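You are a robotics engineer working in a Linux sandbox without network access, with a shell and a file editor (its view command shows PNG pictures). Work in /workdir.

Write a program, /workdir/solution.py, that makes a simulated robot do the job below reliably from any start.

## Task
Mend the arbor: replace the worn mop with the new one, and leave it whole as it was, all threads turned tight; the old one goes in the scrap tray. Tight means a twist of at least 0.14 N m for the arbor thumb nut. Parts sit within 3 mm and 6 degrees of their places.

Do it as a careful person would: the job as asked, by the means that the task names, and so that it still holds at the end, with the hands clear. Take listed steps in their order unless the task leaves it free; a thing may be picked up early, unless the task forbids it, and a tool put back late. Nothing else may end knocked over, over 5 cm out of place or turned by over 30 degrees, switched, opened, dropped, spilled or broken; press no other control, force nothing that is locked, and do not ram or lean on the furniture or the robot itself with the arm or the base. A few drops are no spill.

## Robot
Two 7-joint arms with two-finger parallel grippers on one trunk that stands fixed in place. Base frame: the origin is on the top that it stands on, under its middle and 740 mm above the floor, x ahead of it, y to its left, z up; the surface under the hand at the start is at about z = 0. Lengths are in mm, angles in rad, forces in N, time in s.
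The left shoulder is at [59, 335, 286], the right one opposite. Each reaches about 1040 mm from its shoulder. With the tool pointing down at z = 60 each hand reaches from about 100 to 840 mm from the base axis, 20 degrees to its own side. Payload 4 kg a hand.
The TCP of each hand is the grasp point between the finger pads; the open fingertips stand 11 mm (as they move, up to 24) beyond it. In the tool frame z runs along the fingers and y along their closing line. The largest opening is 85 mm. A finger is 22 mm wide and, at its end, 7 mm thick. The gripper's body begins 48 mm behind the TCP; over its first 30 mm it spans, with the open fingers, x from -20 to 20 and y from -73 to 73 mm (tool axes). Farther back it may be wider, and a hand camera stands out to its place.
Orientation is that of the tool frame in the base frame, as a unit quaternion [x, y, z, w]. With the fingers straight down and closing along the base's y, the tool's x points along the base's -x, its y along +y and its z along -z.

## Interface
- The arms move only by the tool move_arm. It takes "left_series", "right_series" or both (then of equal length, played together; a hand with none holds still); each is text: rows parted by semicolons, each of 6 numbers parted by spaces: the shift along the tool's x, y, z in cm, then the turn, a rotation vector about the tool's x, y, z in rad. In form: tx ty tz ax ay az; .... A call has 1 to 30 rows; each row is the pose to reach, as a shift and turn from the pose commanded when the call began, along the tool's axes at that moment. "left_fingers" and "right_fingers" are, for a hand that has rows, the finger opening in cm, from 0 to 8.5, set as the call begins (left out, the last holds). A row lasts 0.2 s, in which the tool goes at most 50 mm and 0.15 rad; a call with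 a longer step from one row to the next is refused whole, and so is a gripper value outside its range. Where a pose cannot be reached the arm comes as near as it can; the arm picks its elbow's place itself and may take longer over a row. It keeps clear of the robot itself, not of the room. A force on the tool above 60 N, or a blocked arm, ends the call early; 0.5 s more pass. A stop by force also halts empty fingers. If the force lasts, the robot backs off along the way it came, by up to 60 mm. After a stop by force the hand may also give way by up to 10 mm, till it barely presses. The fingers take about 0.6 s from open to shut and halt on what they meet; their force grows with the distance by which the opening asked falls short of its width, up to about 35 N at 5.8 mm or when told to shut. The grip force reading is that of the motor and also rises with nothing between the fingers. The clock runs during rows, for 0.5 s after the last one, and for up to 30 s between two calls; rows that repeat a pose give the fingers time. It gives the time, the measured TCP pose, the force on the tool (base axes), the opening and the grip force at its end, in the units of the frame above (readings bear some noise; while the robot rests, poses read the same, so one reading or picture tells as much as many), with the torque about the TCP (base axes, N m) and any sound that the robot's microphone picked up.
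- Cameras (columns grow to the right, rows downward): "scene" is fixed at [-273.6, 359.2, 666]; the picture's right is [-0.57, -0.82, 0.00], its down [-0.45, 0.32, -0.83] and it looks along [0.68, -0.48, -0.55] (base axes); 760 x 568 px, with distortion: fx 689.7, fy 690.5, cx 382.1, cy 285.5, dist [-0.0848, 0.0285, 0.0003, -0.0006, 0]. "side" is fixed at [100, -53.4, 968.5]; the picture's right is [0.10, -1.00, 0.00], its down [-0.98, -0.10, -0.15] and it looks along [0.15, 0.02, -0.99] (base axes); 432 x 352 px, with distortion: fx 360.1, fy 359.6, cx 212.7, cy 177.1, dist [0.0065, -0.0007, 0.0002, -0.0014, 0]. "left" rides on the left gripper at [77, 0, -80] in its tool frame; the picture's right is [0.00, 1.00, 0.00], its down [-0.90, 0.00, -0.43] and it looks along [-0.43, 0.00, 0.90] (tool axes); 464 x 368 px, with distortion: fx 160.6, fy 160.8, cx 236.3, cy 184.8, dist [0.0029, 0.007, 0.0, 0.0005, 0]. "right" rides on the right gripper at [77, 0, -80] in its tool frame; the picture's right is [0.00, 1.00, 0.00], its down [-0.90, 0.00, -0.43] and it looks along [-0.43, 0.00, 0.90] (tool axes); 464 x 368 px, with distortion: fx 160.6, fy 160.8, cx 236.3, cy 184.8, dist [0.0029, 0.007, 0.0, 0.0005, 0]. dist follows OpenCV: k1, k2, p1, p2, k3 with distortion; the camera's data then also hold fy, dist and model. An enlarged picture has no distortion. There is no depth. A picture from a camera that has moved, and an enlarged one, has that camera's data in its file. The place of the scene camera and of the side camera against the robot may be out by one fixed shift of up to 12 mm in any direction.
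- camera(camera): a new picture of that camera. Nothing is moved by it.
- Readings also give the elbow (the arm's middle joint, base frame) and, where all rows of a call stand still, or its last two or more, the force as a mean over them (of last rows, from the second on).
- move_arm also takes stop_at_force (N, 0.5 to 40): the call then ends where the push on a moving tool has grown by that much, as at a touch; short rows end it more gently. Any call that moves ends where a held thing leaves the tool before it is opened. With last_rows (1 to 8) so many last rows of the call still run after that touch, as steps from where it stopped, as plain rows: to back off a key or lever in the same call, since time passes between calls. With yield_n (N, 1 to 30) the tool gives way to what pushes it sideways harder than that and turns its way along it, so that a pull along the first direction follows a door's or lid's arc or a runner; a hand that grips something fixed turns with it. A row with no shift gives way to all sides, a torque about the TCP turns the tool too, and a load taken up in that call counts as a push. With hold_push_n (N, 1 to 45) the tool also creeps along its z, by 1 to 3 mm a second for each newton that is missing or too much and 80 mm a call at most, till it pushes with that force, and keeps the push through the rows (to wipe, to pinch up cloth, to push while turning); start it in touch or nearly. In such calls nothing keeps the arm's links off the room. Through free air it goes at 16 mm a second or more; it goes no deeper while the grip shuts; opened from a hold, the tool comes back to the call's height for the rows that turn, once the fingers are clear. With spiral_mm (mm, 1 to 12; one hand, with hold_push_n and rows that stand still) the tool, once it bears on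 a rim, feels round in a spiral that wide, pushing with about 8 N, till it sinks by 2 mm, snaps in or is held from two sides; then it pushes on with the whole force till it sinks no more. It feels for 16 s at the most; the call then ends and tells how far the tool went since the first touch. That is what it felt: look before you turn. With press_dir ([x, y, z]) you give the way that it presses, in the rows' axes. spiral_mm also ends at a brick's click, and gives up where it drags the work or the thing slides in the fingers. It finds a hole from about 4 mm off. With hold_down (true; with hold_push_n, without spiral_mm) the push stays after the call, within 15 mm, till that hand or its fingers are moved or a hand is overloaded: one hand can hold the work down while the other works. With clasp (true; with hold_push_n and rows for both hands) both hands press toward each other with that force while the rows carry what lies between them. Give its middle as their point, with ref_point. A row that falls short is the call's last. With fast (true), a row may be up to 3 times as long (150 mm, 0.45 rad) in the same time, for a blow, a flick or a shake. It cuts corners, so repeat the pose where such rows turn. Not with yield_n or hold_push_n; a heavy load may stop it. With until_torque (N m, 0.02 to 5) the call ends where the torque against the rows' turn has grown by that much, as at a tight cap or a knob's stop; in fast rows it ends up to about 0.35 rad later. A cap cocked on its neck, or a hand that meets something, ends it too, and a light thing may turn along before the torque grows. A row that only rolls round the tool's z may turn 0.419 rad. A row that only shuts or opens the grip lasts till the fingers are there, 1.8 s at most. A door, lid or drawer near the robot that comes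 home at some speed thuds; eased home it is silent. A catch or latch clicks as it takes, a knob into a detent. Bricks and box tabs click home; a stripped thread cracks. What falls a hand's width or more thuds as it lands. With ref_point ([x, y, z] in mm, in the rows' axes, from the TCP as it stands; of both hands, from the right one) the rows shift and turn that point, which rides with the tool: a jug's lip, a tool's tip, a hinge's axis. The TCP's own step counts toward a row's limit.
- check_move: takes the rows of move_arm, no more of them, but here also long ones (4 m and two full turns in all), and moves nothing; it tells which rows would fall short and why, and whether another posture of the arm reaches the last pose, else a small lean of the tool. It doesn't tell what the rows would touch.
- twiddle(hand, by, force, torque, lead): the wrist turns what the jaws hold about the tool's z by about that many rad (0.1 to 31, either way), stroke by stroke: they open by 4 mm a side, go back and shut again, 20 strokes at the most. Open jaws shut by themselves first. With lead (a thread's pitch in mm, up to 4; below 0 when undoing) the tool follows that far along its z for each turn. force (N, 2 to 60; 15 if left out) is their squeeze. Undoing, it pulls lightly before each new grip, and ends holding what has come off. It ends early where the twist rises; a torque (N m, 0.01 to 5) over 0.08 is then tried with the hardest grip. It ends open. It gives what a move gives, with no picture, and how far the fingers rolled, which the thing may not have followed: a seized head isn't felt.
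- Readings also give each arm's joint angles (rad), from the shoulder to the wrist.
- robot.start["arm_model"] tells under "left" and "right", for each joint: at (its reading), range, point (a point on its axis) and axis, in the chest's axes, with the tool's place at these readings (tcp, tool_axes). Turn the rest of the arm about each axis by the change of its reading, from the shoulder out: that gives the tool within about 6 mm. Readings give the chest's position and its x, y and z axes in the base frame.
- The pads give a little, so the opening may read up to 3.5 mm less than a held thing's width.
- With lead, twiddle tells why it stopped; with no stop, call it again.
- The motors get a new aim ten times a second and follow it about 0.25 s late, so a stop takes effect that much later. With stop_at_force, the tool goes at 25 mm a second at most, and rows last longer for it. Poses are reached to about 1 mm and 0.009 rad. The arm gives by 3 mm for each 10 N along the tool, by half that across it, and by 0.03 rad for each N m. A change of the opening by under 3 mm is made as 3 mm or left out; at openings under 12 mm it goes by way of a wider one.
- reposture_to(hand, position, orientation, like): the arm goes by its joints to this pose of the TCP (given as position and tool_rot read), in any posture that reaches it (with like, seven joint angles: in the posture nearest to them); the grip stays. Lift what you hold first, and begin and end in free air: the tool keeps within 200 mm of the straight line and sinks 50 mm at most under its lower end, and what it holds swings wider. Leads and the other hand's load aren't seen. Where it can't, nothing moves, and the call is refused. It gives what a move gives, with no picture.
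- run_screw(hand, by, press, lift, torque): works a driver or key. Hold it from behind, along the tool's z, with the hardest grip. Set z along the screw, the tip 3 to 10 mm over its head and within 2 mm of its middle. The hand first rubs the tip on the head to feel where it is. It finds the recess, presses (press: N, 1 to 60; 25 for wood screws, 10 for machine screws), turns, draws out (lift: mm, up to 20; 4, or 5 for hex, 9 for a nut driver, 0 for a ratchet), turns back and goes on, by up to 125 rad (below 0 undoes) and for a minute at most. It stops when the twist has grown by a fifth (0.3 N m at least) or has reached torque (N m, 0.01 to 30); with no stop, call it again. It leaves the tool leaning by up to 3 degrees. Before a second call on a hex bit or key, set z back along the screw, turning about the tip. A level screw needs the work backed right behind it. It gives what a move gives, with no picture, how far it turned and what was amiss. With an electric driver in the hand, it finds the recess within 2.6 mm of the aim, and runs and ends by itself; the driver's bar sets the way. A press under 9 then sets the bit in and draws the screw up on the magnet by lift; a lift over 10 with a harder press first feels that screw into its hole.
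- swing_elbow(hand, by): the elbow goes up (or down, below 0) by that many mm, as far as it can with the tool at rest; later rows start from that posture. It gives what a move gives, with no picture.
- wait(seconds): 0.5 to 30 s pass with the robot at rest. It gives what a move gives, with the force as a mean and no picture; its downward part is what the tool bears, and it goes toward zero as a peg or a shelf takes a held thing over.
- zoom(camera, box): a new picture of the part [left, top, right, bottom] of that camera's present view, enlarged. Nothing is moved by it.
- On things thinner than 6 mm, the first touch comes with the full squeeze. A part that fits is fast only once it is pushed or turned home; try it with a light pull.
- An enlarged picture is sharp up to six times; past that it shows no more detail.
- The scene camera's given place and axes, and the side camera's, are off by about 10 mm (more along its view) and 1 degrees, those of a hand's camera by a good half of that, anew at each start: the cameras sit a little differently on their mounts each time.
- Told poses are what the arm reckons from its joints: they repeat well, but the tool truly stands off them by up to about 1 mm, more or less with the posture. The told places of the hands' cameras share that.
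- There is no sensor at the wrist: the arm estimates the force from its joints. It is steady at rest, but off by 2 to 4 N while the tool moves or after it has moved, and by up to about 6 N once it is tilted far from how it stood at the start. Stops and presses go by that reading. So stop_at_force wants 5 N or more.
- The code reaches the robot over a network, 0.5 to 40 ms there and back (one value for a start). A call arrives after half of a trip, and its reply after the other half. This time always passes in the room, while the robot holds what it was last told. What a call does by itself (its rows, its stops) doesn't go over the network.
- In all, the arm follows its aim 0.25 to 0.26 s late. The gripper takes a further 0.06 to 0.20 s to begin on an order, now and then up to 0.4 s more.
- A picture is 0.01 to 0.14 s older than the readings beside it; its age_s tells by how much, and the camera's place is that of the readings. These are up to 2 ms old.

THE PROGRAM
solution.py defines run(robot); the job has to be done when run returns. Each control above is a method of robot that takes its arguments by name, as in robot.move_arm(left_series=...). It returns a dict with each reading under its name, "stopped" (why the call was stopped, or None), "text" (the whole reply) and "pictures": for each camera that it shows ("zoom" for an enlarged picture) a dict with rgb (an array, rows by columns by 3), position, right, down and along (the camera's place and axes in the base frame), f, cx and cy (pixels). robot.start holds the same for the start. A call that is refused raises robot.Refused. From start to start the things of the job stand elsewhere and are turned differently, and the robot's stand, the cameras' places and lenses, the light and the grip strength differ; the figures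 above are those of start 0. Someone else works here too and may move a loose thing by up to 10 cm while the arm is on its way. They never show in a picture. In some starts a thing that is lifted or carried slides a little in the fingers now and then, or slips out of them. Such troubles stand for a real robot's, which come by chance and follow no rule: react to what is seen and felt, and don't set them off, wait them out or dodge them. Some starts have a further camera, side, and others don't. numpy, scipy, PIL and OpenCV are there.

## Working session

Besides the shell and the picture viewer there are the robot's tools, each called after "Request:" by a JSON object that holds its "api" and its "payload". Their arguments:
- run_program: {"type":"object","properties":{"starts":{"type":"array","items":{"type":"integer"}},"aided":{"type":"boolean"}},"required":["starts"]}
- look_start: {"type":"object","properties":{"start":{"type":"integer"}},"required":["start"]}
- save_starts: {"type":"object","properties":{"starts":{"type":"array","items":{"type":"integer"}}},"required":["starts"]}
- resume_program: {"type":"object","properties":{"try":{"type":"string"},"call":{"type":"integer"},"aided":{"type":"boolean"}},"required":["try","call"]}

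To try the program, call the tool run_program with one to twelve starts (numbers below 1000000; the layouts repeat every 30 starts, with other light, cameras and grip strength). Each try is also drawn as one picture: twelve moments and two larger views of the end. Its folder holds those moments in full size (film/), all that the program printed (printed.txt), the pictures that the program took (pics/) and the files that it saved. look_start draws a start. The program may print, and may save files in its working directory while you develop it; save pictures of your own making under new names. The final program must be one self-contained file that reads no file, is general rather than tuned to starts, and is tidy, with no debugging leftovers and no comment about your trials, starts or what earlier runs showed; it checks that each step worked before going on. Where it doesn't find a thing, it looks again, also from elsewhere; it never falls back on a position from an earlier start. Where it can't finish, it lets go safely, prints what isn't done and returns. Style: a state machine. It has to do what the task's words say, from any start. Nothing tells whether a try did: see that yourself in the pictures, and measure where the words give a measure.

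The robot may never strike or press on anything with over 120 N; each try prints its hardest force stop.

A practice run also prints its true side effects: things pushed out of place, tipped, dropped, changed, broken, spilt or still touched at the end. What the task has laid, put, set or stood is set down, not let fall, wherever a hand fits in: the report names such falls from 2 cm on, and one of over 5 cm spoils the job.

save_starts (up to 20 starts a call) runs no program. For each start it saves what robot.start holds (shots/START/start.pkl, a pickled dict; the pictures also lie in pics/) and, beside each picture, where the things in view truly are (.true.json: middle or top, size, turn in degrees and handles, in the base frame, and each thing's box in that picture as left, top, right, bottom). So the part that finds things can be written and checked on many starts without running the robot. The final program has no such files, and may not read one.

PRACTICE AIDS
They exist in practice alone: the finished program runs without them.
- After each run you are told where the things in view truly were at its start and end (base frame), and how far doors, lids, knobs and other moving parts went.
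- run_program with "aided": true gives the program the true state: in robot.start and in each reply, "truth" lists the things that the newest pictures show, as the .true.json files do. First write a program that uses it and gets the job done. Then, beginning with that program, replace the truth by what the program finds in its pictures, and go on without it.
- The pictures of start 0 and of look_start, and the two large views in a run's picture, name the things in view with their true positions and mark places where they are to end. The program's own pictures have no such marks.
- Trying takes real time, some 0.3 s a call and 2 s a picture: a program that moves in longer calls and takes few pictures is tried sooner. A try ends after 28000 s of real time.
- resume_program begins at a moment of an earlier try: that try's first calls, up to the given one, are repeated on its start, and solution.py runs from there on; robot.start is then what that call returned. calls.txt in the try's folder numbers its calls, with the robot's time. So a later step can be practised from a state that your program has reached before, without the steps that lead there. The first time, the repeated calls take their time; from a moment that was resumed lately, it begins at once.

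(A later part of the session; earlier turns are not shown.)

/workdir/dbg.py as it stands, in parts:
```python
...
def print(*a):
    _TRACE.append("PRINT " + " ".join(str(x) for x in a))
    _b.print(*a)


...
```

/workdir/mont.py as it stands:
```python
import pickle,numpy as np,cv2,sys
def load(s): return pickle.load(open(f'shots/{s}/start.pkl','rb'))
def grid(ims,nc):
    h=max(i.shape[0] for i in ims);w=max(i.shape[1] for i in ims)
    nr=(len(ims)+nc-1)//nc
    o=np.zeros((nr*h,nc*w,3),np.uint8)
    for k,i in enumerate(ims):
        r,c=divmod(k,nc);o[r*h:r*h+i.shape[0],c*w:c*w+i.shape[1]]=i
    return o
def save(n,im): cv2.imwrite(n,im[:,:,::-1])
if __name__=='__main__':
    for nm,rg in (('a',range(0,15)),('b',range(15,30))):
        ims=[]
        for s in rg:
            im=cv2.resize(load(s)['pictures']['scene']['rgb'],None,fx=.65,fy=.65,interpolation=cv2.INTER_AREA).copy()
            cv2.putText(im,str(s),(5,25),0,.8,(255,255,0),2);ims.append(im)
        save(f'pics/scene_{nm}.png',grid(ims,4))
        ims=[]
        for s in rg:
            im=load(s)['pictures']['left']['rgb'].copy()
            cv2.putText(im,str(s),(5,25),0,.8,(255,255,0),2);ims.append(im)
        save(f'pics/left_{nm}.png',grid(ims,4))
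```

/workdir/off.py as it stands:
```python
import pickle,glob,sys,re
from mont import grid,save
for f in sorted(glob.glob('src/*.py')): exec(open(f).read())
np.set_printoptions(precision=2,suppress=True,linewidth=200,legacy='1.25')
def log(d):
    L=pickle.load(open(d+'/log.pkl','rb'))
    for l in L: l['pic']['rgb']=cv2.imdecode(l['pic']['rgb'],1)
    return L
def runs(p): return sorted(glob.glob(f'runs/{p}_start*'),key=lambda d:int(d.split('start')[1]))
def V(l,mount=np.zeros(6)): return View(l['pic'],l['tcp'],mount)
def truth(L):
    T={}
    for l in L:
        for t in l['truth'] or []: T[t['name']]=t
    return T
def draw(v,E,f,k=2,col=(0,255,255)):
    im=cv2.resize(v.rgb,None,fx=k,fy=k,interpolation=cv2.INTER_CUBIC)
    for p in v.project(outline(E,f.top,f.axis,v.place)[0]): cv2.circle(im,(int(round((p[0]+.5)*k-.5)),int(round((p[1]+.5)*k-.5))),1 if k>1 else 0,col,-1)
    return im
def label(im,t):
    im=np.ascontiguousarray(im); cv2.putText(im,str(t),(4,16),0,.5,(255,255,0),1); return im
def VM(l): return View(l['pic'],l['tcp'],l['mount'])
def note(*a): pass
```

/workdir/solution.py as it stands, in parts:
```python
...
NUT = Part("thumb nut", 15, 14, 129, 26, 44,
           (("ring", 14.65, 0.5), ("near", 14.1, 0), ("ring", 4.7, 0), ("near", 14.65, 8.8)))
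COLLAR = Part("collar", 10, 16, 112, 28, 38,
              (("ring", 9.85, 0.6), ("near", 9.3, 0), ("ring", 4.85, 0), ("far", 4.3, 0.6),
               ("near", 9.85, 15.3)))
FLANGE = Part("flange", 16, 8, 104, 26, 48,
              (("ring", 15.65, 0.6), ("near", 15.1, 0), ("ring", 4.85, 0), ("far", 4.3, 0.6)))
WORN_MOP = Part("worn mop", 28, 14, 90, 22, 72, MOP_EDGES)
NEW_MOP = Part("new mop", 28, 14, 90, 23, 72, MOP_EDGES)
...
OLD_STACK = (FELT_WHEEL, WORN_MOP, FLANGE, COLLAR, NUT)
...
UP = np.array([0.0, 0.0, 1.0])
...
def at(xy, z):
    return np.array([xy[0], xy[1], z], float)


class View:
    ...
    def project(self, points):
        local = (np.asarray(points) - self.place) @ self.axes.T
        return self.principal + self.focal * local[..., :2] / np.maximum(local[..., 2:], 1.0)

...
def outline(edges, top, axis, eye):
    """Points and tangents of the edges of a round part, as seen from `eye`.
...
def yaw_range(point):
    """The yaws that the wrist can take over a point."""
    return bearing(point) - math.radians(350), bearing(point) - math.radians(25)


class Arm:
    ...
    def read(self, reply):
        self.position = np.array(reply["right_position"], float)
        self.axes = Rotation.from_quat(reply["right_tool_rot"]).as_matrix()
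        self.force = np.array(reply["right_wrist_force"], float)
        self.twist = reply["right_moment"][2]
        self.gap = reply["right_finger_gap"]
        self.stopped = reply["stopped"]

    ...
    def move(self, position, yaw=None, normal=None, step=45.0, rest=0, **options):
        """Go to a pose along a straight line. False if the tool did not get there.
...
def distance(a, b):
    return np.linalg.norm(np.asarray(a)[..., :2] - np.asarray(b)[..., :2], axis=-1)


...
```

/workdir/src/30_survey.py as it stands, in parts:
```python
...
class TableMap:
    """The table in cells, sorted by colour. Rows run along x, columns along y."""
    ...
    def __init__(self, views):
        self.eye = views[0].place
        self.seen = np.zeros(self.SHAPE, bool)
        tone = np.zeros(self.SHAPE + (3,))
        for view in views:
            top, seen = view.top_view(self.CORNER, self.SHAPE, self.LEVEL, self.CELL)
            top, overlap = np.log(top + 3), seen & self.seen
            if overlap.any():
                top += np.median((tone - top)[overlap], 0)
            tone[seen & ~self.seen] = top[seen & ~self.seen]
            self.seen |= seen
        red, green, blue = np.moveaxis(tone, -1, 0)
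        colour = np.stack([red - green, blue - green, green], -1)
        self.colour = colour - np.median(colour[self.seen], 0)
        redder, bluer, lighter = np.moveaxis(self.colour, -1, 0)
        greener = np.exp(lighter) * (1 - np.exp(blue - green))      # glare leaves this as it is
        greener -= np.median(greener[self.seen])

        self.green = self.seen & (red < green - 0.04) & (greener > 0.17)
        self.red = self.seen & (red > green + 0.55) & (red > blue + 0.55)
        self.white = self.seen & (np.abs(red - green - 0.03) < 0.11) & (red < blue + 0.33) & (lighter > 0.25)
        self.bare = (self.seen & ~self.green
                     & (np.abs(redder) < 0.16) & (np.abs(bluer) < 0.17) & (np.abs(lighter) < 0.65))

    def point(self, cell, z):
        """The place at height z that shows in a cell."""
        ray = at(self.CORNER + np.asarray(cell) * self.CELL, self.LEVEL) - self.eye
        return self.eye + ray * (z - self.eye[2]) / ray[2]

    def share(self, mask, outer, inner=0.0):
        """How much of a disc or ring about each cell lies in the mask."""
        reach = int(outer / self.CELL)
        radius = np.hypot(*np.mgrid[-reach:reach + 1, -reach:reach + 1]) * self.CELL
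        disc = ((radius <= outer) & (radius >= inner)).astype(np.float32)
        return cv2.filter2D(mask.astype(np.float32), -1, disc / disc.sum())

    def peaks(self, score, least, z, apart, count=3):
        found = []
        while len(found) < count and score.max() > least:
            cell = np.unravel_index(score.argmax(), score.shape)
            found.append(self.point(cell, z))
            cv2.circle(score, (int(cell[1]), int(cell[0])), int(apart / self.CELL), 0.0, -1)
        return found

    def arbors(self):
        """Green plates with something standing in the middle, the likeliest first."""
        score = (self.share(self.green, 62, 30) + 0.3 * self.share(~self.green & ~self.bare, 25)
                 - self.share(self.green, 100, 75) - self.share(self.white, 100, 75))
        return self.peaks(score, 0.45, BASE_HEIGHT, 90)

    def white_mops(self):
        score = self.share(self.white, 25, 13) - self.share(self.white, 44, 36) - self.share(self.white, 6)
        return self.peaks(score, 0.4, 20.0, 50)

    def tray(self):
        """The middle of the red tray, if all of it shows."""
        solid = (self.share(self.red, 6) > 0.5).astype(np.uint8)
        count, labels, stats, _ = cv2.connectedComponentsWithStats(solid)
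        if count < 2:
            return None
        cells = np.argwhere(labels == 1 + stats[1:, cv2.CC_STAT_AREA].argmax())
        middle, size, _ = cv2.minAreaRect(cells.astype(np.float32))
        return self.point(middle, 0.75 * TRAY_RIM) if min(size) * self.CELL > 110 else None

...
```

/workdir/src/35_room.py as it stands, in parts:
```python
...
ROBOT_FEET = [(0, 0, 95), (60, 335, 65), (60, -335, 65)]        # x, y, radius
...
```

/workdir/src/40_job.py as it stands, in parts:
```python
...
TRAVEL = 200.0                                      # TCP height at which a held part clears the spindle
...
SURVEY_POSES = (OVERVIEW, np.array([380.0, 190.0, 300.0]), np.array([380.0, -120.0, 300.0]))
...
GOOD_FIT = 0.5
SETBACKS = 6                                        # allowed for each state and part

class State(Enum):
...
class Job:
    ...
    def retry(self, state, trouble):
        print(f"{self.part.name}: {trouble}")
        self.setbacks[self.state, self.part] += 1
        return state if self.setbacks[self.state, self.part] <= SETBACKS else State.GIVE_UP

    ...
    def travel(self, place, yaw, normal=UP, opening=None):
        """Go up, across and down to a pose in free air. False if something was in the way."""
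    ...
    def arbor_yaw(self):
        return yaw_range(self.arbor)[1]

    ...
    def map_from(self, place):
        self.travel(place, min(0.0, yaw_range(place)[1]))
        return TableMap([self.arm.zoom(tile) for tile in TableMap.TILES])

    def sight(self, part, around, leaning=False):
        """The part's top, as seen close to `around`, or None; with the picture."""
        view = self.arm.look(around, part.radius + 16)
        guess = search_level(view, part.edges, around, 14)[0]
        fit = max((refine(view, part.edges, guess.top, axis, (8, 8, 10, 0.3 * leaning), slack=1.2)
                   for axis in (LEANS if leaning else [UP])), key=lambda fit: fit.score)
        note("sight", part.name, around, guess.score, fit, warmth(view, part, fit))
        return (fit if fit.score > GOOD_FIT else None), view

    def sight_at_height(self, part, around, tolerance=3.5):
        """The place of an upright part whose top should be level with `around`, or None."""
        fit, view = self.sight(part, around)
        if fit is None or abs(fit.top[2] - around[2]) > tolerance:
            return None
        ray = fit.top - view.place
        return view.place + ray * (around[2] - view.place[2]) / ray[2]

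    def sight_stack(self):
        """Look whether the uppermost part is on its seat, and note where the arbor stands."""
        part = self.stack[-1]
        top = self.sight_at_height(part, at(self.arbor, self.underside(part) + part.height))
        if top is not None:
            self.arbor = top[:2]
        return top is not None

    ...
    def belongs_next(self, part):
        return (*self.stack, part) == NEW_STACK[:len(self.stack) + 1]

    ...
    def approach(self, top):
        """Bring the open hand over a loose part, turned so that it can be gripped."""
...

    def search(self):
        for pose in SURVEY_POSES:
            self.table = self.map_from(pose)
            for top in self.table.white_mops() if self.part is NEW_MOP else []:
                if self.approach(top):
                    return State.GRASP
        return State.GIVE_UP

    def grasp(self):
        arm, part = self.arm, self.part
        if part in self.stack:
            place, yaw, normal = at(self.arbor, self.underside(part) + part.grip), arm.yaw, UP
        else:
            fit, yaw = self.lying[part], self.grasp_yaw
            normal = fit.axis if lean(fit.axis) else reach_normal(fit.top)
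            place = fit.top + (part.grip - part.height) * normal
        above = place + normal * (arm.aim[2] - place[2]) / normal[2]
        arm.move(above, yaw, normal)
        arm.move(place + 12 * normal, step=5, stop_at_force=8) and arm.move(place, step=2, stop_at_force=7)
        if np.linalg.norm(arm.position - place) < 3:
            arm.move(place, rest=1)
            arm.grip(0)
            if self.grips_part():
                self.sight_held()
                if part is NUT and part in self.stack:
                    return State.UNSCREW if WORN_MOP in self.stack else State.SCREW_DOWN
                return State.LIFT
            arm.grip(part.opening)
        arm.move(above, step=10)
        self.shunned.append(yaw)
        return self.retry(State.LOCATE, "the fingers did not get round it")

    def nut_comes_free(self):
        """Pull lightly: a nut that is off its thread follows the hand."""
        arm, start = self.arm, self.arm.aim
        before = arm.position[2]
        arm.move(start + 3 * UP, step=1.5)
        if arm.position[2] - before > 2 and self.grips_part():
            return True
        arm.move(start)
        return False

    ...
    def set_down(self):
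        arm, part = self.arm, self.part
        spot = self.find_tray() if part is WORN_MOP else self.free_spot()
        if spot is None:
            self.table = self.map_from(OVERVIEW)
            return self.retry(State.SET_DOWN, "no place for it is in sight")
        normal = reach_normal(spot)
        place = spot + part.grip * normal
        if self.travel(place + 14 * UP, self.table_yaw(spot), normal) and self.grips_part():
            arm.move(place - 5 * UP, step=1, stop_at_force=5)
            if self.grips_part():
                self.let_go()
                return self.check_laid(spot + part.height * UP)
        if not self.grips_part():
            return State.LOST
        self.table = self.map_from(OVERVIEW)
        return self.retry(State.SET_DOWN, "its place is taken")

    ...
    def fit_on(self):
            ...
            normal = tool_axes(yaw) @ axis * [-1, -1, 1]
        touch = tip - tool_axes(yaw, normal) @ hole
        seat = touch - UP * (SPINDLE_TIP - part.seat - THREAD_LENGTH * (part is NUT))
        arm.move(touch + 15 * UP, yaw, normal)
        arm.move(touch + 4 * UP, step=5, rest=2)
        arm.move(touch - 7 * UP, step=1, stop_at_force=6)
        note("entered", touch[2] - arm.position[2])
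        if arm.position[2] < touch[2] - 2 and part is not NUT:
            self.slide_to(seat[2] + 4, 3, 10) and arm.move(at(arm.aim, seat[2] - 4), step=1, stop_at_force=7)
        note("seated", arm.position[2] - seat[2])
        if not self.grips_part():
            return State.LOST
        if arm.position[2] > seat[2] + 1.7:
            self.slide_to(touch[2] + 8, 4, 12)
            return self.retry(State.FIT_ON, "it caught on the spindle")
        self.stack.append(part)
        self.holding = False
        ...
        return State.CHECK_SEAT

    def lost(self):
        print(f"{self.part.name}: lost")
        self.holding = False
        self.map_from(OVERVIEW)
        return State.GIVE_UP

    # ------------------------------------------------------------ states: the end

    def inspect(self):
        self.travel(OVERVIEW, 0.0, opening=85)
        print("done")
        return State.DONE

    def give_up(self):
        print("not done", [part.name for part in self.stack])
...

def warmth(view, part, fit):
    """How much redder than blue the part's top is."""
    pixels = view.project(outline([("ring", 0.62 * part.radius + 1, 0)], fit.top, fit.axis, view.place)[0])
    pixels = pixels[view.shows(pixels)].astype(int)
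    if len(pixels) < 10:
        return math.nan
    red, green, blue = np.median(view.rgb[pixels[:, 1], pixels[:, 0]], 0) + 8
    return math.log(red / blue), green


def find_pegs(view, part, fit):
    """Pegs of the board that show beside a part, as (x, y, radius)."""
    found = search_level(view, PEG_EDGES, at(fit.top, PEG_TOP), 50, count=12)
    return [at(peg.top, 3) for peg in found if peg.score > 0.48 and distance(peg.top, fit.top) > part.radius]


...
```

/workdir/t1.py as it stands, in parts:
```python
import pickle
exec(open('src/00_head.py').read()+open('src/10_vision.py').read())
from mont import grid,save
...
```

View /workdir/pics/a.png

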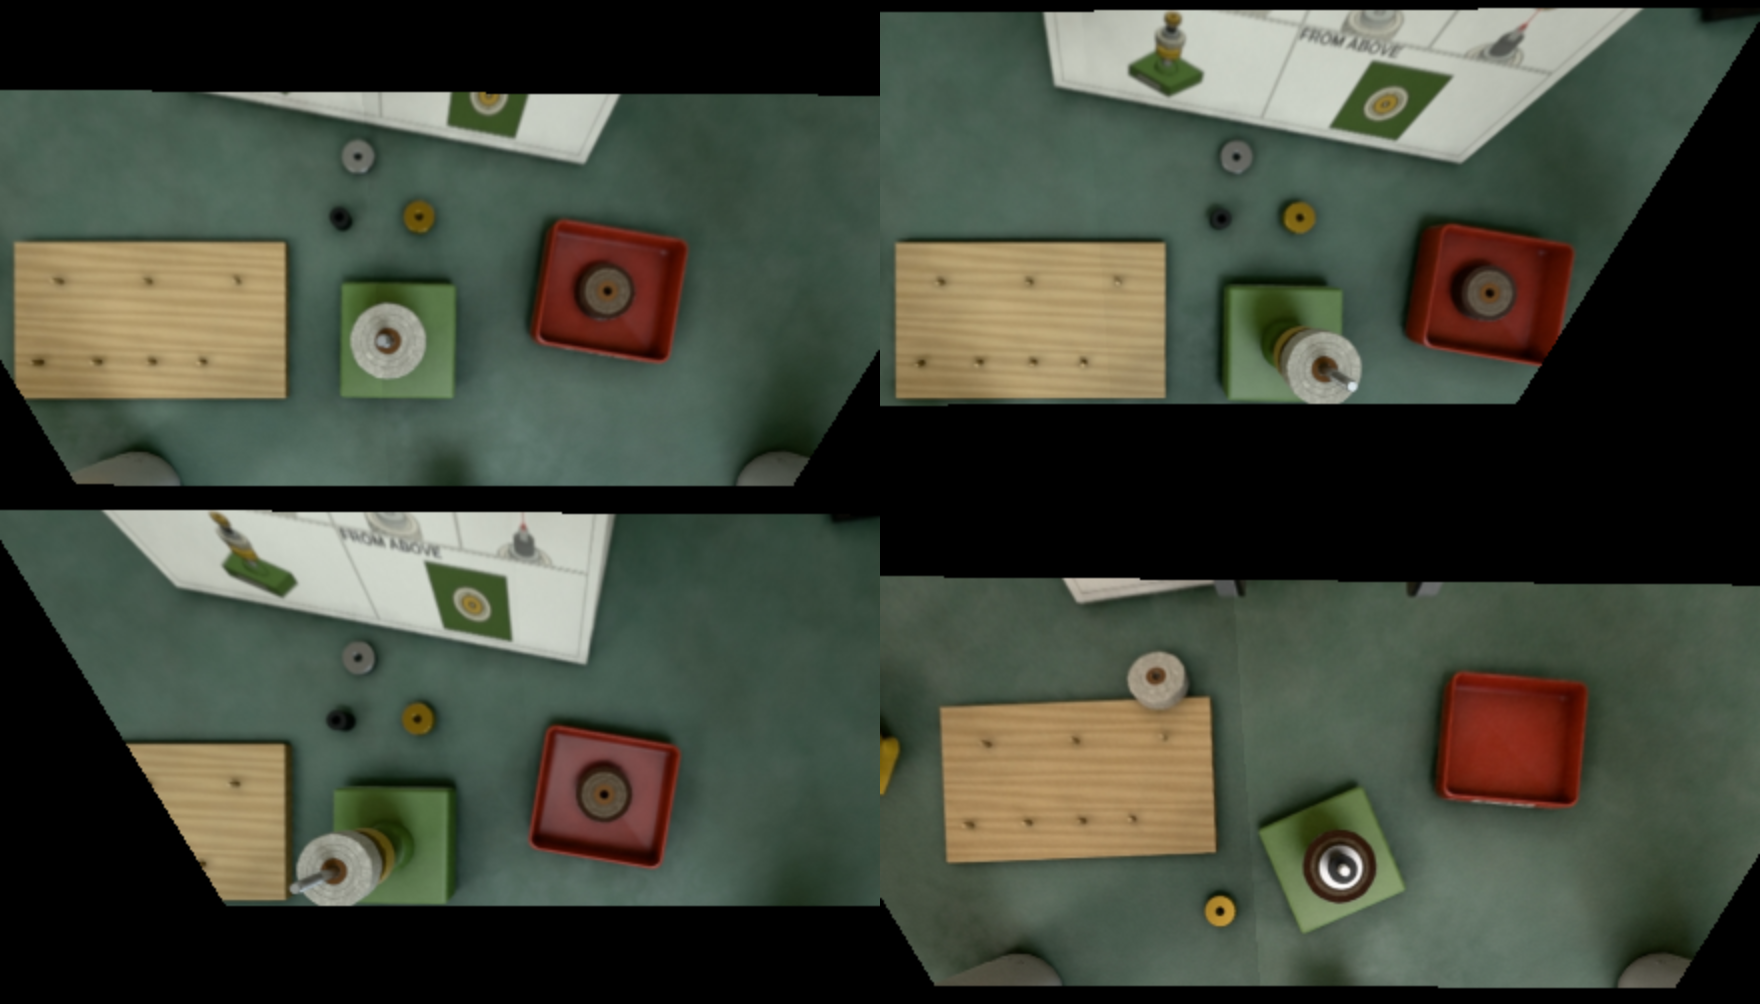

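```bash
cd /workdir; python - <<'E'
def sub(f,a,b):
    s=open(f).read(); assert s.count(a)==1,(f,a,s.count(a)); open(f,'w').write(s.replace(a,b))
def between(f,a,b,new):
    s=open(f).read(); i=s.index(a); j=s.index(b,i); open(f,'w').write(s[:i]+new+s[j:])
f='src/30_survey.py'
between(f,"        self.green = self.seen","    def point(self",'''        self.green = self.seen & (red < green - 0.04) & (greener > 0.17)
        self.red = self.seen & (red > green + 0.45) & (red > blue + 0.45)
        self.bare = (self.seen & ~self.green
                     & (np.abs(redder) < 0.16) & (np.abs(bluer) < 0.17) & (np.abs(lighter) < 0.65))
        self.coloured_like = {
            NEW_MOP: (np.abs(red - green - 0.03) < 0.11) & (red < blue + 0.33) & (lighter > 0.25),
            WORN_MOP: (redder > 0.22) & (bluer > -0.35) & (lighter < 0.25) & ~self.red,
            FLANGE: (redder > 0.11) & (redder < 0.4) & (bluer > -0.05) & (lighter > -0.6),
            COLLAR: (lighter < -0.6) & ~self.red,
            NUT: (redder > 0.25) & (bluer < -0.36) & ~self.red}

''')
sub(f,"self.share(self.white, 100, 75)","self.share(self.coloured_like[NEW_MOP] & self.seen, 100, 75)")
between(f,"    def white_mops","    def tray",'''    def blots(self, part):
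        """Patches of a loose part's colour and size, the likeliest first."""
        mask, size = self.coloured_like[part] & self.seen, part.radius
        score = (self.share(mask, 0.9 * size, 0.45 * size) - self.share(mask | ~self.seen, size + 16, size + 7)
                 - self.share(self.coloured_like[NEW_MOP] & self.seen, size + 45, size + 25))
        return self.peaks(score, 0.25, part.height + 4, size + 15, count=4)

''')
f='src/40_job.py'
between(f,"    def search(self):","    def grasp(self)",'''    def search(self):
        for pose in SURVEY_POSES:
            self.table = self.map_from(pose)
            for top in self.table.blots(self.part):
                taken = [fit.top for fit in self.lying.values()] + [self.table.behind(at(self.arbor, 100))]
                note("blot", top, min(distance(top, other) for other in taken))
                if min(distance(top, other) for other in taken) > 20 and self.approach(top):
                    return State.PLAN
        return self.retry(State.SEARCH, "not in sight")

''')
sub('src/30_survey.py',"    def share(self",'''    def behind(self, point):
        """The place on the table that a raised point hides."""
        return self.eye + (point - self.eye) * (self.LEVEL - self.eye[2]) / (point[2] - self.eye[2])

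    def share(self''')
sub(f,"self.travel(place, min(0.0, yaw_range(place)[1]))","self.travel(place, min(0.0, yaw_range(place)[1]), opening=None if self.holding else 85)")
sub(f,"tolerance=3.5","tolerance=5.5")
sub(f,"return (fit if fit.score > GOOD_FIT else None), view","good = fit.score > GOOD_FIT and (warmth(view, fit) > 0.5) == (part not in (COLLAR, FLANGE))\n        return (fit if good else None), view")
sub(f,"warmth(view, part, fit))","warmth(view, fit))")
between(f,"def warmth(","def find_pegs",'''def warmth(view, fit):
    """How much redder than blue a part's top is, round its hole."""
    pixels = view.project(outline([("far", 7.3, 0), ("near", 7.3, 0)], fit.top, fit.axis, view.place)[0])
    pixels = np.clip(pixels, 0, np.array(view.rgb.shape[1::-1]) - 1).astype(int)
    red, _, blue = np.median(view.rgb[pixels[:, 1], pixels[:, 0]], 0) + 8
    return math.log(red / blue)


''')
sub(f,"arm.move(start + 3 * UP, step=1.5)\n        if arm.position[2] - before > 2 and","arm.move(start + 4.5 * UP, step=1.5)\n        if arm.position[2] - before > 2.5 and")
sub(f,"arm.move(place - 5 * UP, step=1, stop_at_force=5)","arm.move(place - 7 * UP, step=1, stop_at_force=5)")
sub(f,"arm.move(at(arm.aim, seat[2] - 4), step=1","arm.move(at(arm.aim, seat[2] - 6), step=1")
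between(f,"    def lost(self):","    # ------------------------------------------------------------ states: the end",'''    def lost(self):
        part, below = self.part, self.stack[-1]
        self.holding = False
        self.lying.pop(part, None)
        if self.belongs_next(part) or (*self.stack, part) == OLD_STACK[:len(self.stack) + 1]:
            self.stack.append(part)
            self.travel(at(self.arbor, TRAVEL), self.arbor_yaw(), opening=85)
            if self.sight_stack():
                return self.retry(State.PLAN, "it slipped out onto the spindle")
            self.stack.pop()
        return self.retry(State.SEARCH, "it slipped out")

''')
sub(f,"SETBACKS = 6 ","SETBACKS = 3 ")
E
cat src/*.py dbg.py > solution.py; cat > t10.py <<'E'
from off import *
for d,ks in (('runs/014_start4',(34,36,38)),('runs/014_start0',(-2,))):
  L=log(d); T=truth(L)
  for k in ks:
    m=TableMap([VM(L[k]),VM(L[k+1])])
    print(d,k,m.arbors(),m.tray())
    for p in (NUT,COLLAR,FLANGE,WORN_MOP,NEW_MOP): print('   ',p.name,[b[:2].round() for b in m.blots(p)])
E
python t10.py
```

```text
runs/014_start4 34 [array([220.02,  62.08,  30.  ])] [ 268.41 -142.82   21.  ]
    thumb nut [array([339.,  42.]), array([ 265., -140.]), array([218.,  73.])]
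    collar [array([337., 116.]), array([ 117., -291.]), array([ 142., -326.]), array([113., 308.])]
    flange [array([401., 104.]), array([  91., -300.]), array([ 91., 308.]), array([220.,  94.])]
    worn mop [array([ 269., -142.])]
    new mop [array([220.,  71.]), array([ 419., -107.])]
runs/014_start4 36 [array([218.81,  59.76,  30.  ])] [ 268.55 -138.05   21.  ]
    thumb nut [array([341.,  43.]), array([267., 503.]), array([237., 513.]), array([286., 530.])]
    collar [array([341., 122.]), array([286., 501.]), array([323., 583.]), array([308., 528.])]
    flange [array([403., 106.]), array([ 260., -144.]), array([189.,  -5.]), array([211.,  35.])]
    worn mop [array([ 267., -140.]), array([204.,  39.])]
    new mop [array([196.,  20.]), array([423., -93.])]
runs/014_start4 38 [array([218.82,  66.85,  30.  ])] [ 267.81 -142.6    21.  ]
    thumb nut [array([341.,  38.]), array([192., 122.]), array([214.,  75.]), array([ 273., -140.])]
    collar [array([341., 111.]), array([277.,  10.]), array([236.,  63.]), array([283.,  57.])]
    flange [array([403., 103.]), array([191.,  95.]), array([189., 150.]), array([216., 115.])]
    worn mop [array([ 267., -143.]), array([ 296., -114.])]
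    new mop [array([196., 122.])]
runs/014_start0 -2 [array([203.27,   9.47,  30.  ])] [ 320.33 -164.44   21.  ]
    thumb nut [array([152., 118.]), array([283., 457.]), array([312., 447.]), array([334., 472.])]
    collar [array([366., 501.]), array([ 117., -289.]), array([331., 443.]), array([356., 476.])]
    flange [array([184.,  -4.]), array([373., 167.]), array([  91., -302.]), array([ 95., 316.])]
    worn mop [array([191.,   1.]), array([367., 175.])]
    new mop [array([381., 181.]), array([193.,  -1.])]
```

```bash
cd /workdir; cat > ed.py <<'E'
def sub(f,a,b):
    s=open(f).read(); assert s.count(a)==1,(f,a,s.count(a)); open(f,'w').write(s.replace(a,b))
def between(f,a,b,new):
    s=open(f).read(); i=s.index(a); j=s.index(b,i); open(f,'w').write(s[:i]+new+s[j:])
J='src/40_job.py'; S='src/30_survey.py'; R='src/35_room.py'; A='src/20_arm.py'; P='src/05_parts.py'; VI='src/10_vision.py'
E
python - <<'E'
from ed import *
between(J,"                taken = [fit.top","                    return State.PLAN",'''                taken = [at(fit.top, 20) for fit in self.lying.values()]
                taken += [at(self.table.behind(at(self.arbor, z)), 35) for z in (70, 100, 130)]
                taken += [(x, y, radius + 30) for x, y, radius in ROBOT_FEET]
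                note("blot", top, min(distance(top, other) - other[2] for other in taken))
                if all(distance(top, other) > other[2] for other in taken) and self.approach(top):
''')
E
cat src/*.py dbg.py > solution.py; python -c "import solution"
```

```text
(no output)
```

Request:
{"api": "run_program", "payload": {"starts": [0,1,2,3,4,5,6,7], "aided": true}}

```text
start 0: the program ran to its end; ended at 467 s after 310 calls; force stops 0; side effects: pa nut is still touched; picture: runs/015_start0/film.png
truly, at the start (base frame, mm): polishing arbor middle [203.0, 10.0, 70.0], turned -67.0 degrees; felt wheel middle [203.0, 10.0, 72.0], turned -67.0 degrees; new mop middle [380.0, 181.0, 13.0], turned 161.0 degrees; arbor flange middle [203.0, 10.0, 108.0], turned -67.0 degrees; arbor collar middle [203.0, 10.0, 120.0], turned -67.0 degrees; arbor thumb nut middle [203.0, 10.0, 136.0], turned -67.0 degrees; worn mop middle [203.0, 10.0, 97.0], turned -67.0 degrees; scrap top [319.0, -165.0, 4.0], turned -95.0 degrees; arbor leaflet middle [589.0, 73.0, 133.0], turned -82.0 degrees; mop peg board middle [283.0, 264.0, 10.0], turned -88.0 degrees; scrap tray middle [319.0, -165.0, 14.0], turned -95.0 degrees
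truly, at the end (base frame, mm): polishing arbor middle [203.0, 10.0, 70.0], turned -67.0 degrees; felt wheel middle [203.0, 10.0, 72.0], turned -67.0 degrees; new mop middle [203.0, 11.0, 97.0], turned -156.0 degrees; arbor flange middle [204.0, 11.0, 108.0], turned -89.0 degrees; arbor collar middle [203.0, 10.0, 120.0], turned -70.0 degrees; arbor thumb nut middle [205.0, 11.0, 154.0], turned 50.0 degrees; worn mop middle [320.0, -164.0, 11.0], turned -109.0 degrees; scrap top [319.0, -165.0, 4.0], turned -95.0 degrees; scrap tray middle [319.0, -165.0, 14.0], turned -95.0 degrees; duster middle [318.0, 550.0, 23.0], its own corners [[354.0, 573.0, 1.0], [297.0, 632.0, 1.0], [340.0, 638.0, 28.0], [269.0, 469.0, 1.0]], 18% lying open; mop peg board middle [283.0, 264.0, 10.0], turned -88.0 degrees; arbor leaflet middle [589.0, 73.0, 133.0], turned -82.0 degrees
thumb nut: it caught on the spindle
thumb nut: it caught on the spindle
thumb nut: it caught on the spindle
thumb nut: it caught on the spindle
not done ['felt wheel', 'new mop', 'flange', 'collar']

start 1: the program ran to its end; ended at 448 s after 306 calls; force stops 0; side effects: pa nut is still touched; picture: runs/015_start1/film.png
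truly, at the start (base frame, mm): polishing arbor middle [329.0, 33.0, 70.0], turned -110.0 degrees; felt wheel middle [329.0, 33.0, 72.0], turned -110.0 degrees; new mop middle [348.0, 184.0, 7.0], turned 29.0 degrees; arbor flange middle [329.0, 33.0, 108.0], turned -110.0 degrees; arbor collar middle [329.0, 33.0, 120.0], turned -110.0 degrees; arbor thumb nut middle [329.0, 33.0, 136.0], turned -110.0 degrees; worn mop middle [329.0, 33.0, 97.0], turned -110.0 degrees; scrap top [264.0, -138.0, 4.0], turned -103.0 degrees; arbor leaflet middle [546.0, -17.0, 133.0], turned -96.0 degrees; scrap tray middle [264.0, -138.0, 14.0], turned -103.0 degrees; mop peg board middle [235.0, 274.0, 10.0], turned -86.0 degrees
truly, at the end (base frame, mm): polishing arbor middle [329.0, 33.0, 70.0], turned -110.0 degrees; felt wheel middle [329.0, 34.0, 72.0], turned -110.0 degrees; new mop middle [329.0, 34.0, 97.0], turned 53.0 degrees; arbor flange middle [328.0, 33.0, 108.0], turned -109.0 degrees; arbor collar middle [329.0, 33.0, 120.0], turned -138.0 degrees; arbor thumb nut middle [329.0, 34.0, 153.0], turned 7.0 degrees; worn mop middle [266.0, -138.0, 11.0], turned -134.0 degrees; scrap top [264.0, -138.0, 4.0], turned -103.0 degrees; arbor leaflet middle [546.0, -17.0, 133.0], turned -96.0 degrees; scrap tray middle [264.0, -138.0, 14.0], turned -103.0 degrees; duster middle [268.0, 549.0, 23.0], its own corners [[304.0, 573.0, 1.0], [247.0, 632.0, 1.0], [290.0, 638.0, 28.0], [219.0, 469.0, 1.0]], 18% lying open; mop peg board middle [235.0, 274.0, 10.0], turned -86.0 degrees
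thumb nut: it caught on the spindle
thumb nut: it caught on the spindle
thumb nut: it caught on the spindle
thumb nut: it caught on the spindle
not done ['felt wheel', 'new mop', 'flange', 'collar']

start 2: the program ran to its end; ended at 542 s after 371 calls; force stops 0; side effects: none; picture: runs/015_start2/film.png
truly, at the start (base frame, mm): polishing arbor middle [199.0, -67.0, 70.0], turned -73.0 degrees; felt wheel middle [199.0, -67.0, 72.0], turned -73.0 degrees; new mop middle [349.0, 147.0, 16.0], turned 134.0 degrees; arbor flange middle [199.0, -67.0, 108.0], turned -73.0 degrees; arbor collar middle [199.0, -67.0, 120.0], turned -73.0 degrees; arbor thumb nut middle [199.0, -67.0, 136.0], turned -73.0 degrees; worn mop middle [199.0, -67.0, 97.0], turned -73.0 degrees; scrap top [316.0, -221.0, 4.0], turned -89.0 degrees; scrap tray middle [316.0, -221.0, 14.0], turned -89.0 degrees; arbor leaflet middle [598.0, -41.0, 133.0], turned -86.0 degrees; mop peg board middle [266.0, 163.0, 10.0], turned -89.0 degrees; stamping block middle [650.0, -570.0, 15.0], turned -82.0 degrees
truly, at the end (base frame, mm): polishing arbor middle [199.0, -67.0, 70.0], turned -73.0 degrees; felt wheel middle [199.0, -67.0, 72.0], turned -73.0 degrees; new mop middle [199.0, -67.0, 97.0], turned 173.0 degrees; arbor flange middle [199.0, -67.0, 108.0], turned -68.0 degrees; arbor collar middle [198.0, -67.0, 120.0], turned -75.0 degrees; arbor thumb nut middle [199.0, -67.0, 142.0], turned 34.0 degrees; worn mop middle [317.0, -221.0, 11.0], turned -111.0 degrees; scrap top [316.0, -221.0, 4.0], turned -89.0 degrees; scrap tray middle [316.0, -221.0, 14.0], turned -89.0 degrees; mop peg board middle [266.0, 163.0, 10.0], turned -89.0 degrees;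 duster middle [318.0, 449.0, 23.0], its own corners [[354.0, 473.0, 1.0], [297.0, 532.0, 1.0], [340.0, 538.0, 28.0], [269.0, 369.0, 1.0]], 18% lying open; arbor leaflet middle [598.0, -41.0, 133.0], turned -86.0 degrees
flange: it slipped out
collar: it caught on the spindle
collar: it caught on the spindle
thumb nut: it caught on the spindle
not done ['felt wheel', 'new mop', 'flange', 'collar', 'thumb nut']

start 3: the program ran to its end; ended at 433 s after 279 calls; force stops 0; side effects: pa collar is still touched; picture: runs/015_start3/film.png
truly, at the start (base frame, mm): polishing arbor middle [178.0, 76.0, 70.0], turned -104.0 degrees; felt wheel middle [178.0, 76.0, 72.0], turned -104.0 degrees; new mop middle [248.0, 250.0, 17.0], turned 50.0 degrees; arbor flange middle [178.0, 76.0, 108.0], turned -104.0 degrees; arbor collar middle [178.0, 76.0, 120.0], turned -104.0 degrees; arbor thumb nut middle [178.0, 76.0, 136.0], turned -104.0 degrees; worn mop middle [178.0, 76.0, 97.0], turned -104.0 degrees; scrap top [261.0, -92.0, 4.0], turned -82.0 degrees; arbor leaflet middle [533.0, 51.0, 133.0], turned -88.0 degrees; scrap tray middle [261.0, -92.0, 14.0], turned -82.0 degrees; mop peg board middle [240.0, 310.0, 10.0], turned -90.0 degrees
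truly, at the end (base frame, mm): polishing arbor middle [178.0, 76.0, 70.0], turned -104.0 degrees; felt wheel middle [178.0, 76.0, 72.0], turned -104.0 degrees; new mop middle [178.0, 77.0, 97.0], turned 98.0 degrees; arbor flange middle [178.0, 76.0, 108.0], turned -104.0 degrees; arbor collar middle [179.0, 76.0, 156.0], turned -106.0 degrees; arbor thumb nut middle [306.0, 48.0, 7.0], turned -108.0 degrees; worn mop middle [262.0, -92.0, 11.0], turned -153.0 degrees; scrap top [261.0, -92.0, 4.0], turned -82.0 degrees; scrap tray middle [261.0, -92.0, 14.0], turned -82.0 degrees; duster middle [268.0, 600.0, 23.0], its own corners [[304.0, 623.0, 1.0], [247.0, 682.0, 1.0], [290.0, 688.0, 28.0], [219.0, 519.0, 1.0]], 18% lying open; mop peg board middle [240.0, 310.0, 10.0], turned -90.0 degrees; arbor leaflet middle [533.0, 51.0, 133.0], turned -88.0 degrees
collar: it caught on the spindle
collar: it caught on the spindle
collar: it caught on the spindle
collar: it caught on the spindle
not done ['felt wheel', 'new mop', 'flange']

start 4: the program ran to its end; ended at 500 s after 315 calls; force stops 0; side effects: none; picture: runs/015_start4/film.png
truly, at the start (base frame, mm): polishing arbor middle [220.0, 61.0, 70.0], turned -91.0 degrees; felt wheel middle [220.0, 61.0, 72.0], turned -91.0 degrees; new mop middle [298.0, 247.0, 17.0], turned 78.0 degrees; arbor flange middle [220.0, 61.0, 108.0], turned -91.0 degrees; arbor collar middle [220.0, 61.0, 120.0], turned -91.0 degrees; arbor thumb nut middle [220.0, 61.0, 136.0], turned -91.0 degrees; worn mop middle [220.0, 61.0, 97.0], turned -91.0 degrees; scrap top [267.0, -143.0, 4.0], turned -99.0 degrees; arbor leaflet middle [533.0, 63.0, 133.0], turned -101.0 degrees; scrap tray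 middle [267.0, -143.0, 14.0], turned -99.0 degrees; copper wire spool middle [625.0, 675.0, 24.0], turned 90.0 degrees; duster middle [268.0, 600.0, 23.0], its own corners [[304.0, 623.0, 1.0], [247.0, 682.0, 1.0], [290.0, 688.0, 28.0], [219.0, 519.0, 1.0]], 18% lying open; mop peg board middle [240.0, 310.0, 10.0], turned -90.0 degrees; brass wire spool middle [610.0, 760.0, 24.0], turned 90.0 degrees
truly, at the end (base frame, mm): polishing arbor middle [220.0, 61.0, 70.0], turned -91.0 degrees; felt wheel middle [220.0, 61.0, 72.0], turned -91.0 degrees; new mop middle [219.0, 61.0, 97.0], turned 121.0 degrees; arbor flange middle [220.0, 61.0, 108.0], turned -91.0 degrees; arbor collar middle [220.0, 61.0, 120.0], turned -91.0 degrees; arbor thumb nut middle [220.0, 61.0, 142.0], turned 113.0 degrees; worn mop middle [268.0, -143.0, 11.0], turned -134.0 degrees; scrap top [267.0, -143.0, 4.0], turned -99.0 degrees; scrap tray middle [267.0, -143.0, 14.0], turned -99.0 degrees; duster middle [268.0, 600.0, 23.0], its own corners [[304.0, 623.0, 1.0], [247.0, 682.0, 1.0], [290.0, 688.0, 28.0], [219.0, 519.0, 1.0]], 18% lying open; mop peg board middle [240.0, 310.0, 10.0], turned -90.0 degrees; arbor leaflet middle [533.0, 63.0, 133.0], turned -101.0 degrees
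collar: it caught on the spindle
not done ['felt wheel', 'new mop', 'flange', 'collar', 'thumb nut']

start 5: the program ran to its end; ended at 623 s after 399 calls; force stops 0; side effects: none; picture: runs/015_start5/film.png
truly, at the start (base frame, mm): polishing arbor middle [264.0, 17.0, 70.0], turned -78.0 degrees; felt wheel middle [264.0, 17.0, 72.0], turned -78.0 degrees; new mop middle [423.0, 179.0, 7.0], turned 38.0 degrees; arbor flange middle [264.0, 17.0, 108.0], turned -78.0 degrees; arbor collar middle [264.0, 17.0, 120.0], turned -78.0 degrees; arbor thumb nut middle [264.0, 17.0, 136.0], turned -78.0 degrees; worn mop middle [264.0, 17.0, 97.0], turned -78.0 degrees; scrap top [310.0, -150.0, 4.0], turned -90.0 degrees; arbor leaflet middle [612.0, 56.0, 133.0], turned -91.0 degrees; scrap tray middle [310.0, -150.0, 14.0], turned -90.0 degrees; mop peg board middle [241.0, 297.0, 10.0], turned -100.0 degrees
truly, at the end (base frame, mm): polishing arbor middle [264.0, 17.0, 70.0], turned -78.0 degrees; felt wheel middle [265.0, 17.0, 72.0], turned -78.0 degrees; new mop middle [265.0, 17.0, 97.0], turned 81.0 degrees; arbor flange middle [264.0, 17.0, 108.0], turned -77.0 degrees; arbor collar middle [265.0, 17.0, 120.0], turned -78.0 degrees; arbor thumb nut middle [264.0, 17.0, 139.0], turned 9.0 degrees; worn mop middle [311.0, -149.0, 11.0], turned -112.0 degrees; scrap top [310.0, -150.0, 4.0], turned -90.0 degrees; scrap tray middle [310.0, -150.0, 14.0], turned -90.0 degrees; duster middle [318.0, 550.0, 23.0], its own corners [[354.0, 573.0, 1.0], [297.0, 632.0, 1.0], [340.0, 638.0, 28.0], [269.0, 469.0, 1.0]], 18% lying open; mop peg board middle [241.0, 297.0, 10.0], turned -100.0 degrees; arbor leaflet middle [612.0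, 56.0, 133.0], turned -91.0 degrees
thumb nut: it slipped out
new mop: it slipped out
new mop: it slipped out
thumb nut: it slipped out
not done ['felt wheel', 'new mop', 'flange', 'collar', 'thumb nut']

start 6: the program ran to its end; ended at 514 s after 346 calls; force stops 0; side effects: none; picture: runs/015_start6/film.png
truly, at the start (base frame, mm): polishing arbor middle [246.0, -4.0, 70.0], turned -94.0 degrees; felt wheel middle [246.0, -4.0, 72.0], turned -94.0 degrees; new mop middle [335.0, 183.0, 12.0], turned 96.0 degrees; arbor flange middle [246.0, -4.0, 108.0], turned -94.0 degrees; arbor collar middle [246.0, -4.0, 120.0], turned -94.0 degrees; arbor thumb nut middle [246.0, -4.0, 136.0], turned -94.0 degrees; worn mop middle [246.0, -4.0, 97.0], turned -94.0 degrees; scrap top [265.0, -163.0, 4.0], turned -86.0 degrees; arbor leaflet middle [572.0, -88.0, 133.0], turned -90.0 degrees; scrap tray middle [265.0, -163.0, 14.0], turned -86.0 degrees; mop peg board middle [232.0, 233.0, 10.0], turned -89.0 degrees
truly, at the end (base frame, mm): polishing arbor middle [246.0, -4.0, 70.0], turned -94.0 degrees; felt wheel middle [246.0, -4.0, 72.0], turned -94.0 degrees; new mop middle [246.0, -4.0, 97.0], turned 131.0 degrees; arbor flange middle [247.0, -3.0, 108.0], turned -94.0 degrees; arbor collar middle [247.0, -3.0, 120.0], turned -87.0 degrees; arbor thumb nut middle [247.0, -3.0, 135.0], turned -122.0 degrees; worn mop middle [265.0, -163.0, 11.0], turned -130.0 degrees; scrap top [265.0, -163.0, 4.0], turned -86.0 degrees; scrap tray middle [265.0, -163.0, 14.0], turned -86.0 degrees; mop peg board middle [232.0, 233.0, 10.0], turned -89.0 degrees; duster middle [268.0, 500.0, 23.0], its own corners [[304.0, 523.0, 1.0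], [247.0, 582.0, 1.0], [290.0, 588.0, 28.0], [219.0, 419.0, 1.0]], 18% lying open; arbor leaflet middle [572.0, -88.0, 133.0], turned -90.0 degrees
thumb nut: it slipped out
thumb nut: it does not run down
thumb nut: not where it was
thumb nut: not where it was
thumb nut: not where it was
thumb nut: not where it was
not done ['felt wheel', 'new mop', 'flange', 'collar', 'thumb nut']

start 7: the program ran to its end; ended at 567 s after 359 calls; force stops 0; side effects: none; picture: runs/015_start7/film.png
truly, at the start (base frame, mm): polishing arbor middle [208.0, 18.0, 70.0], turned -58.0 degrees; felt wheel middle [208.0, 18.0, 72.0], turned -58.0 degrees; new mop middle [330.0, 189.0, 13.0], turned 138.0 degrees; arbor flange middle [208.0, 18.0, 108.0], turned -58.0 degrees; arbor collar middle [208.0, 18.0, 120.0], turned -58.0 degrees; arbor thumb nut middle [208.0, 18.0, 136.0], turned -58.0 degrees; worn mop middle [208.0, 18.0, 97.0], turned -58.0 degrees; scrap top [270.0, -175.0, 4.0], turned -92.0 degrees; arbor leaflet middle [541.0, 129.0, 133.0], turned -96.0 degrees; scrap tray middle [270.0, -175.0, 14.0], turned -92.0 degrees; mop peg board middle [227.0, 282.0, 10.0], turned -87.0 degrees
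truly, at the end (base frame, mm): polishing arbor middle [208.0, 18.0, 70.0], turned -58.0 degrees; felt wheel middle [208.0, 18.0, 72.0], turned -58.0 degrees; new mop middle [208.0, 18.0, 97.0], turned -180.0 degrees; arbor flange middle [208.0, 18.0, 108.0], turned -56.0 degrees; arbor collar middle [207.0, 18.0, 120.0], turned -68.0 degrees; arbor thumb nut middle [208.0, 18.0, 140.0], turned 114.0 degrees; worn mop middle [271.0, -175.0, 11.0], turned -101.0 degrees; scrap top [270.0, -175.0, 4.0], turned -92.0 degrees; scrap tray middle [270.0, -175.0, 14.0], turned -92.0 degrees; duster middle [268.0, 550.0, 23.0], its own corners [[304.0, 573.0, 1.0], [247.0, 632.0, 1.0], [290.0, 638.0, 28.0], [219.0, 469.0, 1.0]], 18% lying open; mop peg board middle [227.0, 282.0, 10.0], turned -87.0 degrees; arbor leaflet middle [541.0, 129.0, 133.0], turned -96.0 degrees
collar: it caught on the spindle
thumb nut: it caught on the spindle
thumb nut: it caught on the spindle
not done ['felt wheel', 'new mop', 'flange', 'collar', 'thumb nut']
```

```bash
cd /workdir; for s in 0 1 3; do echo == $s; sed -n '/STATE LOCATE flange/,$p' runs/015_start$s/trace.txt | sed -n '/STATE FIT_ON flange/,$p' | grep -E 'STATE (FIT|GRASP)|held|entered|seated|tip|PRINT' | cut -c1-170; done
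```

```text
== 0
STATE FIT_ON flange
    NOTE tip [202.91  10.17 140.  ] ([203.06   9.41 140.  ] [ 0. -0.  1.] 0.68)
    NOTE held flange [-0.77 -0.08 19.47] ([-1.   -0.01 27.46] [ 0.03 -0.01 -1.  ])
    NOTE entered 6.96
    NOTE seated -0.06
STATE GRASP collar
    NOTE held collar [-0.16 -0.11 12.66] ([-0.25 -0.04 28.66] [ 0.01 -0.   -1.  ])
STATE FIT_ON collar
    NOTE tip [203.26   9.8  140.  ] ([203.14   9.22 140.  ] [ 0. -0.  1.] 0.71)
    NOTE held collar [-0.54 -0.13 13.15] ([-0.7  -0.07 29.15] [ 0.01 -0.   -1.  ])
    NOTE entered 6.95
    NOTE seated 0.55
STATE GRASP thumb nut
    NOTE held thumb nut [-0.33  0.04 14.17] ([-0.27  0.16 28.17] [-0.   -0.01 -1.  ])
STATE FIT_ON thumb nut
    NOTE tip [203.03   9.82 140.  ] ([203.18   9.51 140.  ] [ 0. -0.  1.] 0.78)
    NOTE held thumb nut [-0.71  0.   14.77] ([-0.73  0.16 28.76] [ 0.   -0.01 -1.  ])
    NOTE entered -1.64
    NOTE seated 5.14
PRINT thumb nut: it caught on the spindle
    NOTE tip [203.04   9.98 140.  ] ([203.21   9.69 140.  ] [ 0. -0.  1.] 0.79)
    NOTE held thumb nut [-0.67 -0.02 14.67] ([-0.66  0.09 28.67] [-0.   -0.01 -1.  ])
    NOTE entered -1.53
    NOTE seated 5.03
PRINT thumb nut: it caught on the spindle
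    NOTE tip [203.02   9.74 140.  ] ([203.18   9.45 140.  ] [-0. -0.  1.] 0.76)
    NOTE held thumb nut [-0.73 -0.02 14.68] ([-0.64  0.11 28.67] [-0.01 -0.01 -1.  ])
    NOTE entered -1.43
    NOTE seated 4.93
PRINT thumb nut: it caught on the spindle
    NOTE tip [203.15   9.78 140.  ] ([203.3    9.43 140.  ] [ 0. -0.  1.] 0.78)
    NOTE held thumb nut [-0.73 -0.   14.68] ([-0.61  0.15 28.68] [-0.01 -0.01 -1.  ])
    NOTE entered -1.52
    NOTE seated 5.02
PRINT thumb nut: it caught on the spindle
PRINT not done ['felt wheel', 'new mop', 'flange', 'collar']
== 1
STATE FIT_ON flange
    NOTE tip [329.63  33.99 140.  ] ([328.81  33.56 140.  ] [-0.  0.  1.] 0.73)
    NOTE held flange [-1.65  0.3  20.52] ([-2.09  0.25 28.5 ] [ 0.06  0.01 -1.  ])
    NOTE entered 7.30
    NOTE seated -1.10
STATE GRASP collar
    NOTE held collar [ 0.34  0.33 12.46] ([ 0.33  0.52 28.46] [ 0.   -0.01 -1.  ])
STATE FIT_ON collar
    NOTE tip [328.7   32.97 140.  ] ([329.2   33.55 140.  ] [-0.  0.  1.] 0.89)
    NOTE held collar [-0.13  0.32 13.02] ([-0.24  0.34 29.02] [ 0.01 -0.   -1.  ])
    NOTE entered 6.92
    NOTE seated 0.78
STATE GRASP thumb nut
    NOTE held thumb nut [-0.43  0.44 13.18] ([-0.42  0.24 27.18] [-0.    0.01 -1.  ])
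STATE FIT_ON thumb nut
    NOTE tip [329.98  33.51 140.  ] ([329.18  33.52 140.  ] [-0.  0.  1.] 0.79)
    NOTE held thumb nut [-0.97  0.41 13.94] ([-0.86  0.21 27.94] [-0.01  0.01 -1.  ])
    NOTE entered -1.36
    NOTE seated 4.86
PRINT thumb nut: it caught on the spindle
    NOTE tip [329.92  33.37 140.  ] ([329.13  33.38 140.  ] [-0.  0.  1.] 0.79)
    NOTE held thumb nut [-1.08  0.41 14.09] ([-0.99  0.17 28.09] [-0.01  0.02 -1.  ])
    NOTE entered -0.91
    NOTE seated 4.41
PRINT thumb nut: it caught on the spindle
    NOTE tip [329.89  33.39 140.  ] ([329.11  33.4  140.  ] [-0.  0.  1.] 0.79)
    NOTE held thumb nut [-1.21  0.46 14.28] ([-1.14  0.41 28.28] [-0.  0. -1.])
    NOTE entered -0.92
    NOTE seated 4.42
PRINT thumb nut: it caught on the spindle
    NOTE tip [329.99  33.28 140.  ] ([329.22  33.3  140.  ] [-0.  0.  1.] 0.78)
    NOTE held thumb nut [-0.97  0.41 13.89] ([-0.83  0.15 27.88] [-0.01  0.02 -1.  ])
    NOTE entered -0.82
    NOTE seated 4.32
PRINT thumb nut: it caught on the spindle
PRINT not done ['felt wheel', 'new mop', 'flange', 'collar']
== 3
STATE FIT_ON flange
    NOTE tip [178.44  76.73 140.  ] ([178.31  76.09 140.  ] [-0. -0.  1.] 0.69)
    NOTE held flange [-1.04  0.03 19.59] ([-1.36  0.07 27.59] [ 0.04 -0.01 -1.  ])
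    NOTE entered 7.69
    NOTE seated -0.59
STATE GRASP collar
    NOTE held collar [ 0.21  0.03 13.52] ([ 0.16  0.14 29.52] [ 0.   -0.01 -1.  ])
STATE FIT_ON collar
    NOTE tip [178.06  75.87 140.  ] ([178.23  76.07 140.  ] [ 0. -0.  1.] 0.74)
    NOTE held collar [-0.27  0.02 14.07] ([-0.39  0.01 30.07] [ 0.01  0.   -1.  ])
    NOTE entered 0.37
    NOTE seated 27.63
PRINT collar: it caught on the spindle
    NOTE tip [178.09  75.88 140.  ] ([178.29  76.07 140.  ] [0. 0. 1.] 0.72)
    NOTE held collar [-0.17  0.02 13.94] ([-0.27  0.02 29.94] [ 0.01 -0.   -1.  ])
    NOTE entered 0.34
    NOTE seated 27.66
PRINT collar: it caught on the spindle
    NOTE tip [178.02  76.09 140.  ] ([178.22  76.31 140.  ] [ 0. -0.  1.] 0.74)
    NOTE held collar [-0.19 -0.01 13.97] ([-0.33  0.   29.97] [ 0.01 -0.   -1.  ])
    NOTE entered -0.03
    NOTE seated 28.03
PRINT collar: it caught on the spindle
    NOTE tip [178.    75.95 140.  ] ([178.2   76.19 140.  ] [ 0. -0.  1.] 0.76)
    NOTE held collar [-0.32 -0.05 14.12] ([-0.45 -0.01 30.12] [ 0.01 -0.   -1.  ])
    NOTE entered 1.02
    NOTE seated 26.98
PRINT collar: it caught on the spindle
PRINT not done ['felt wheel', 'new mop', 'flange']
```

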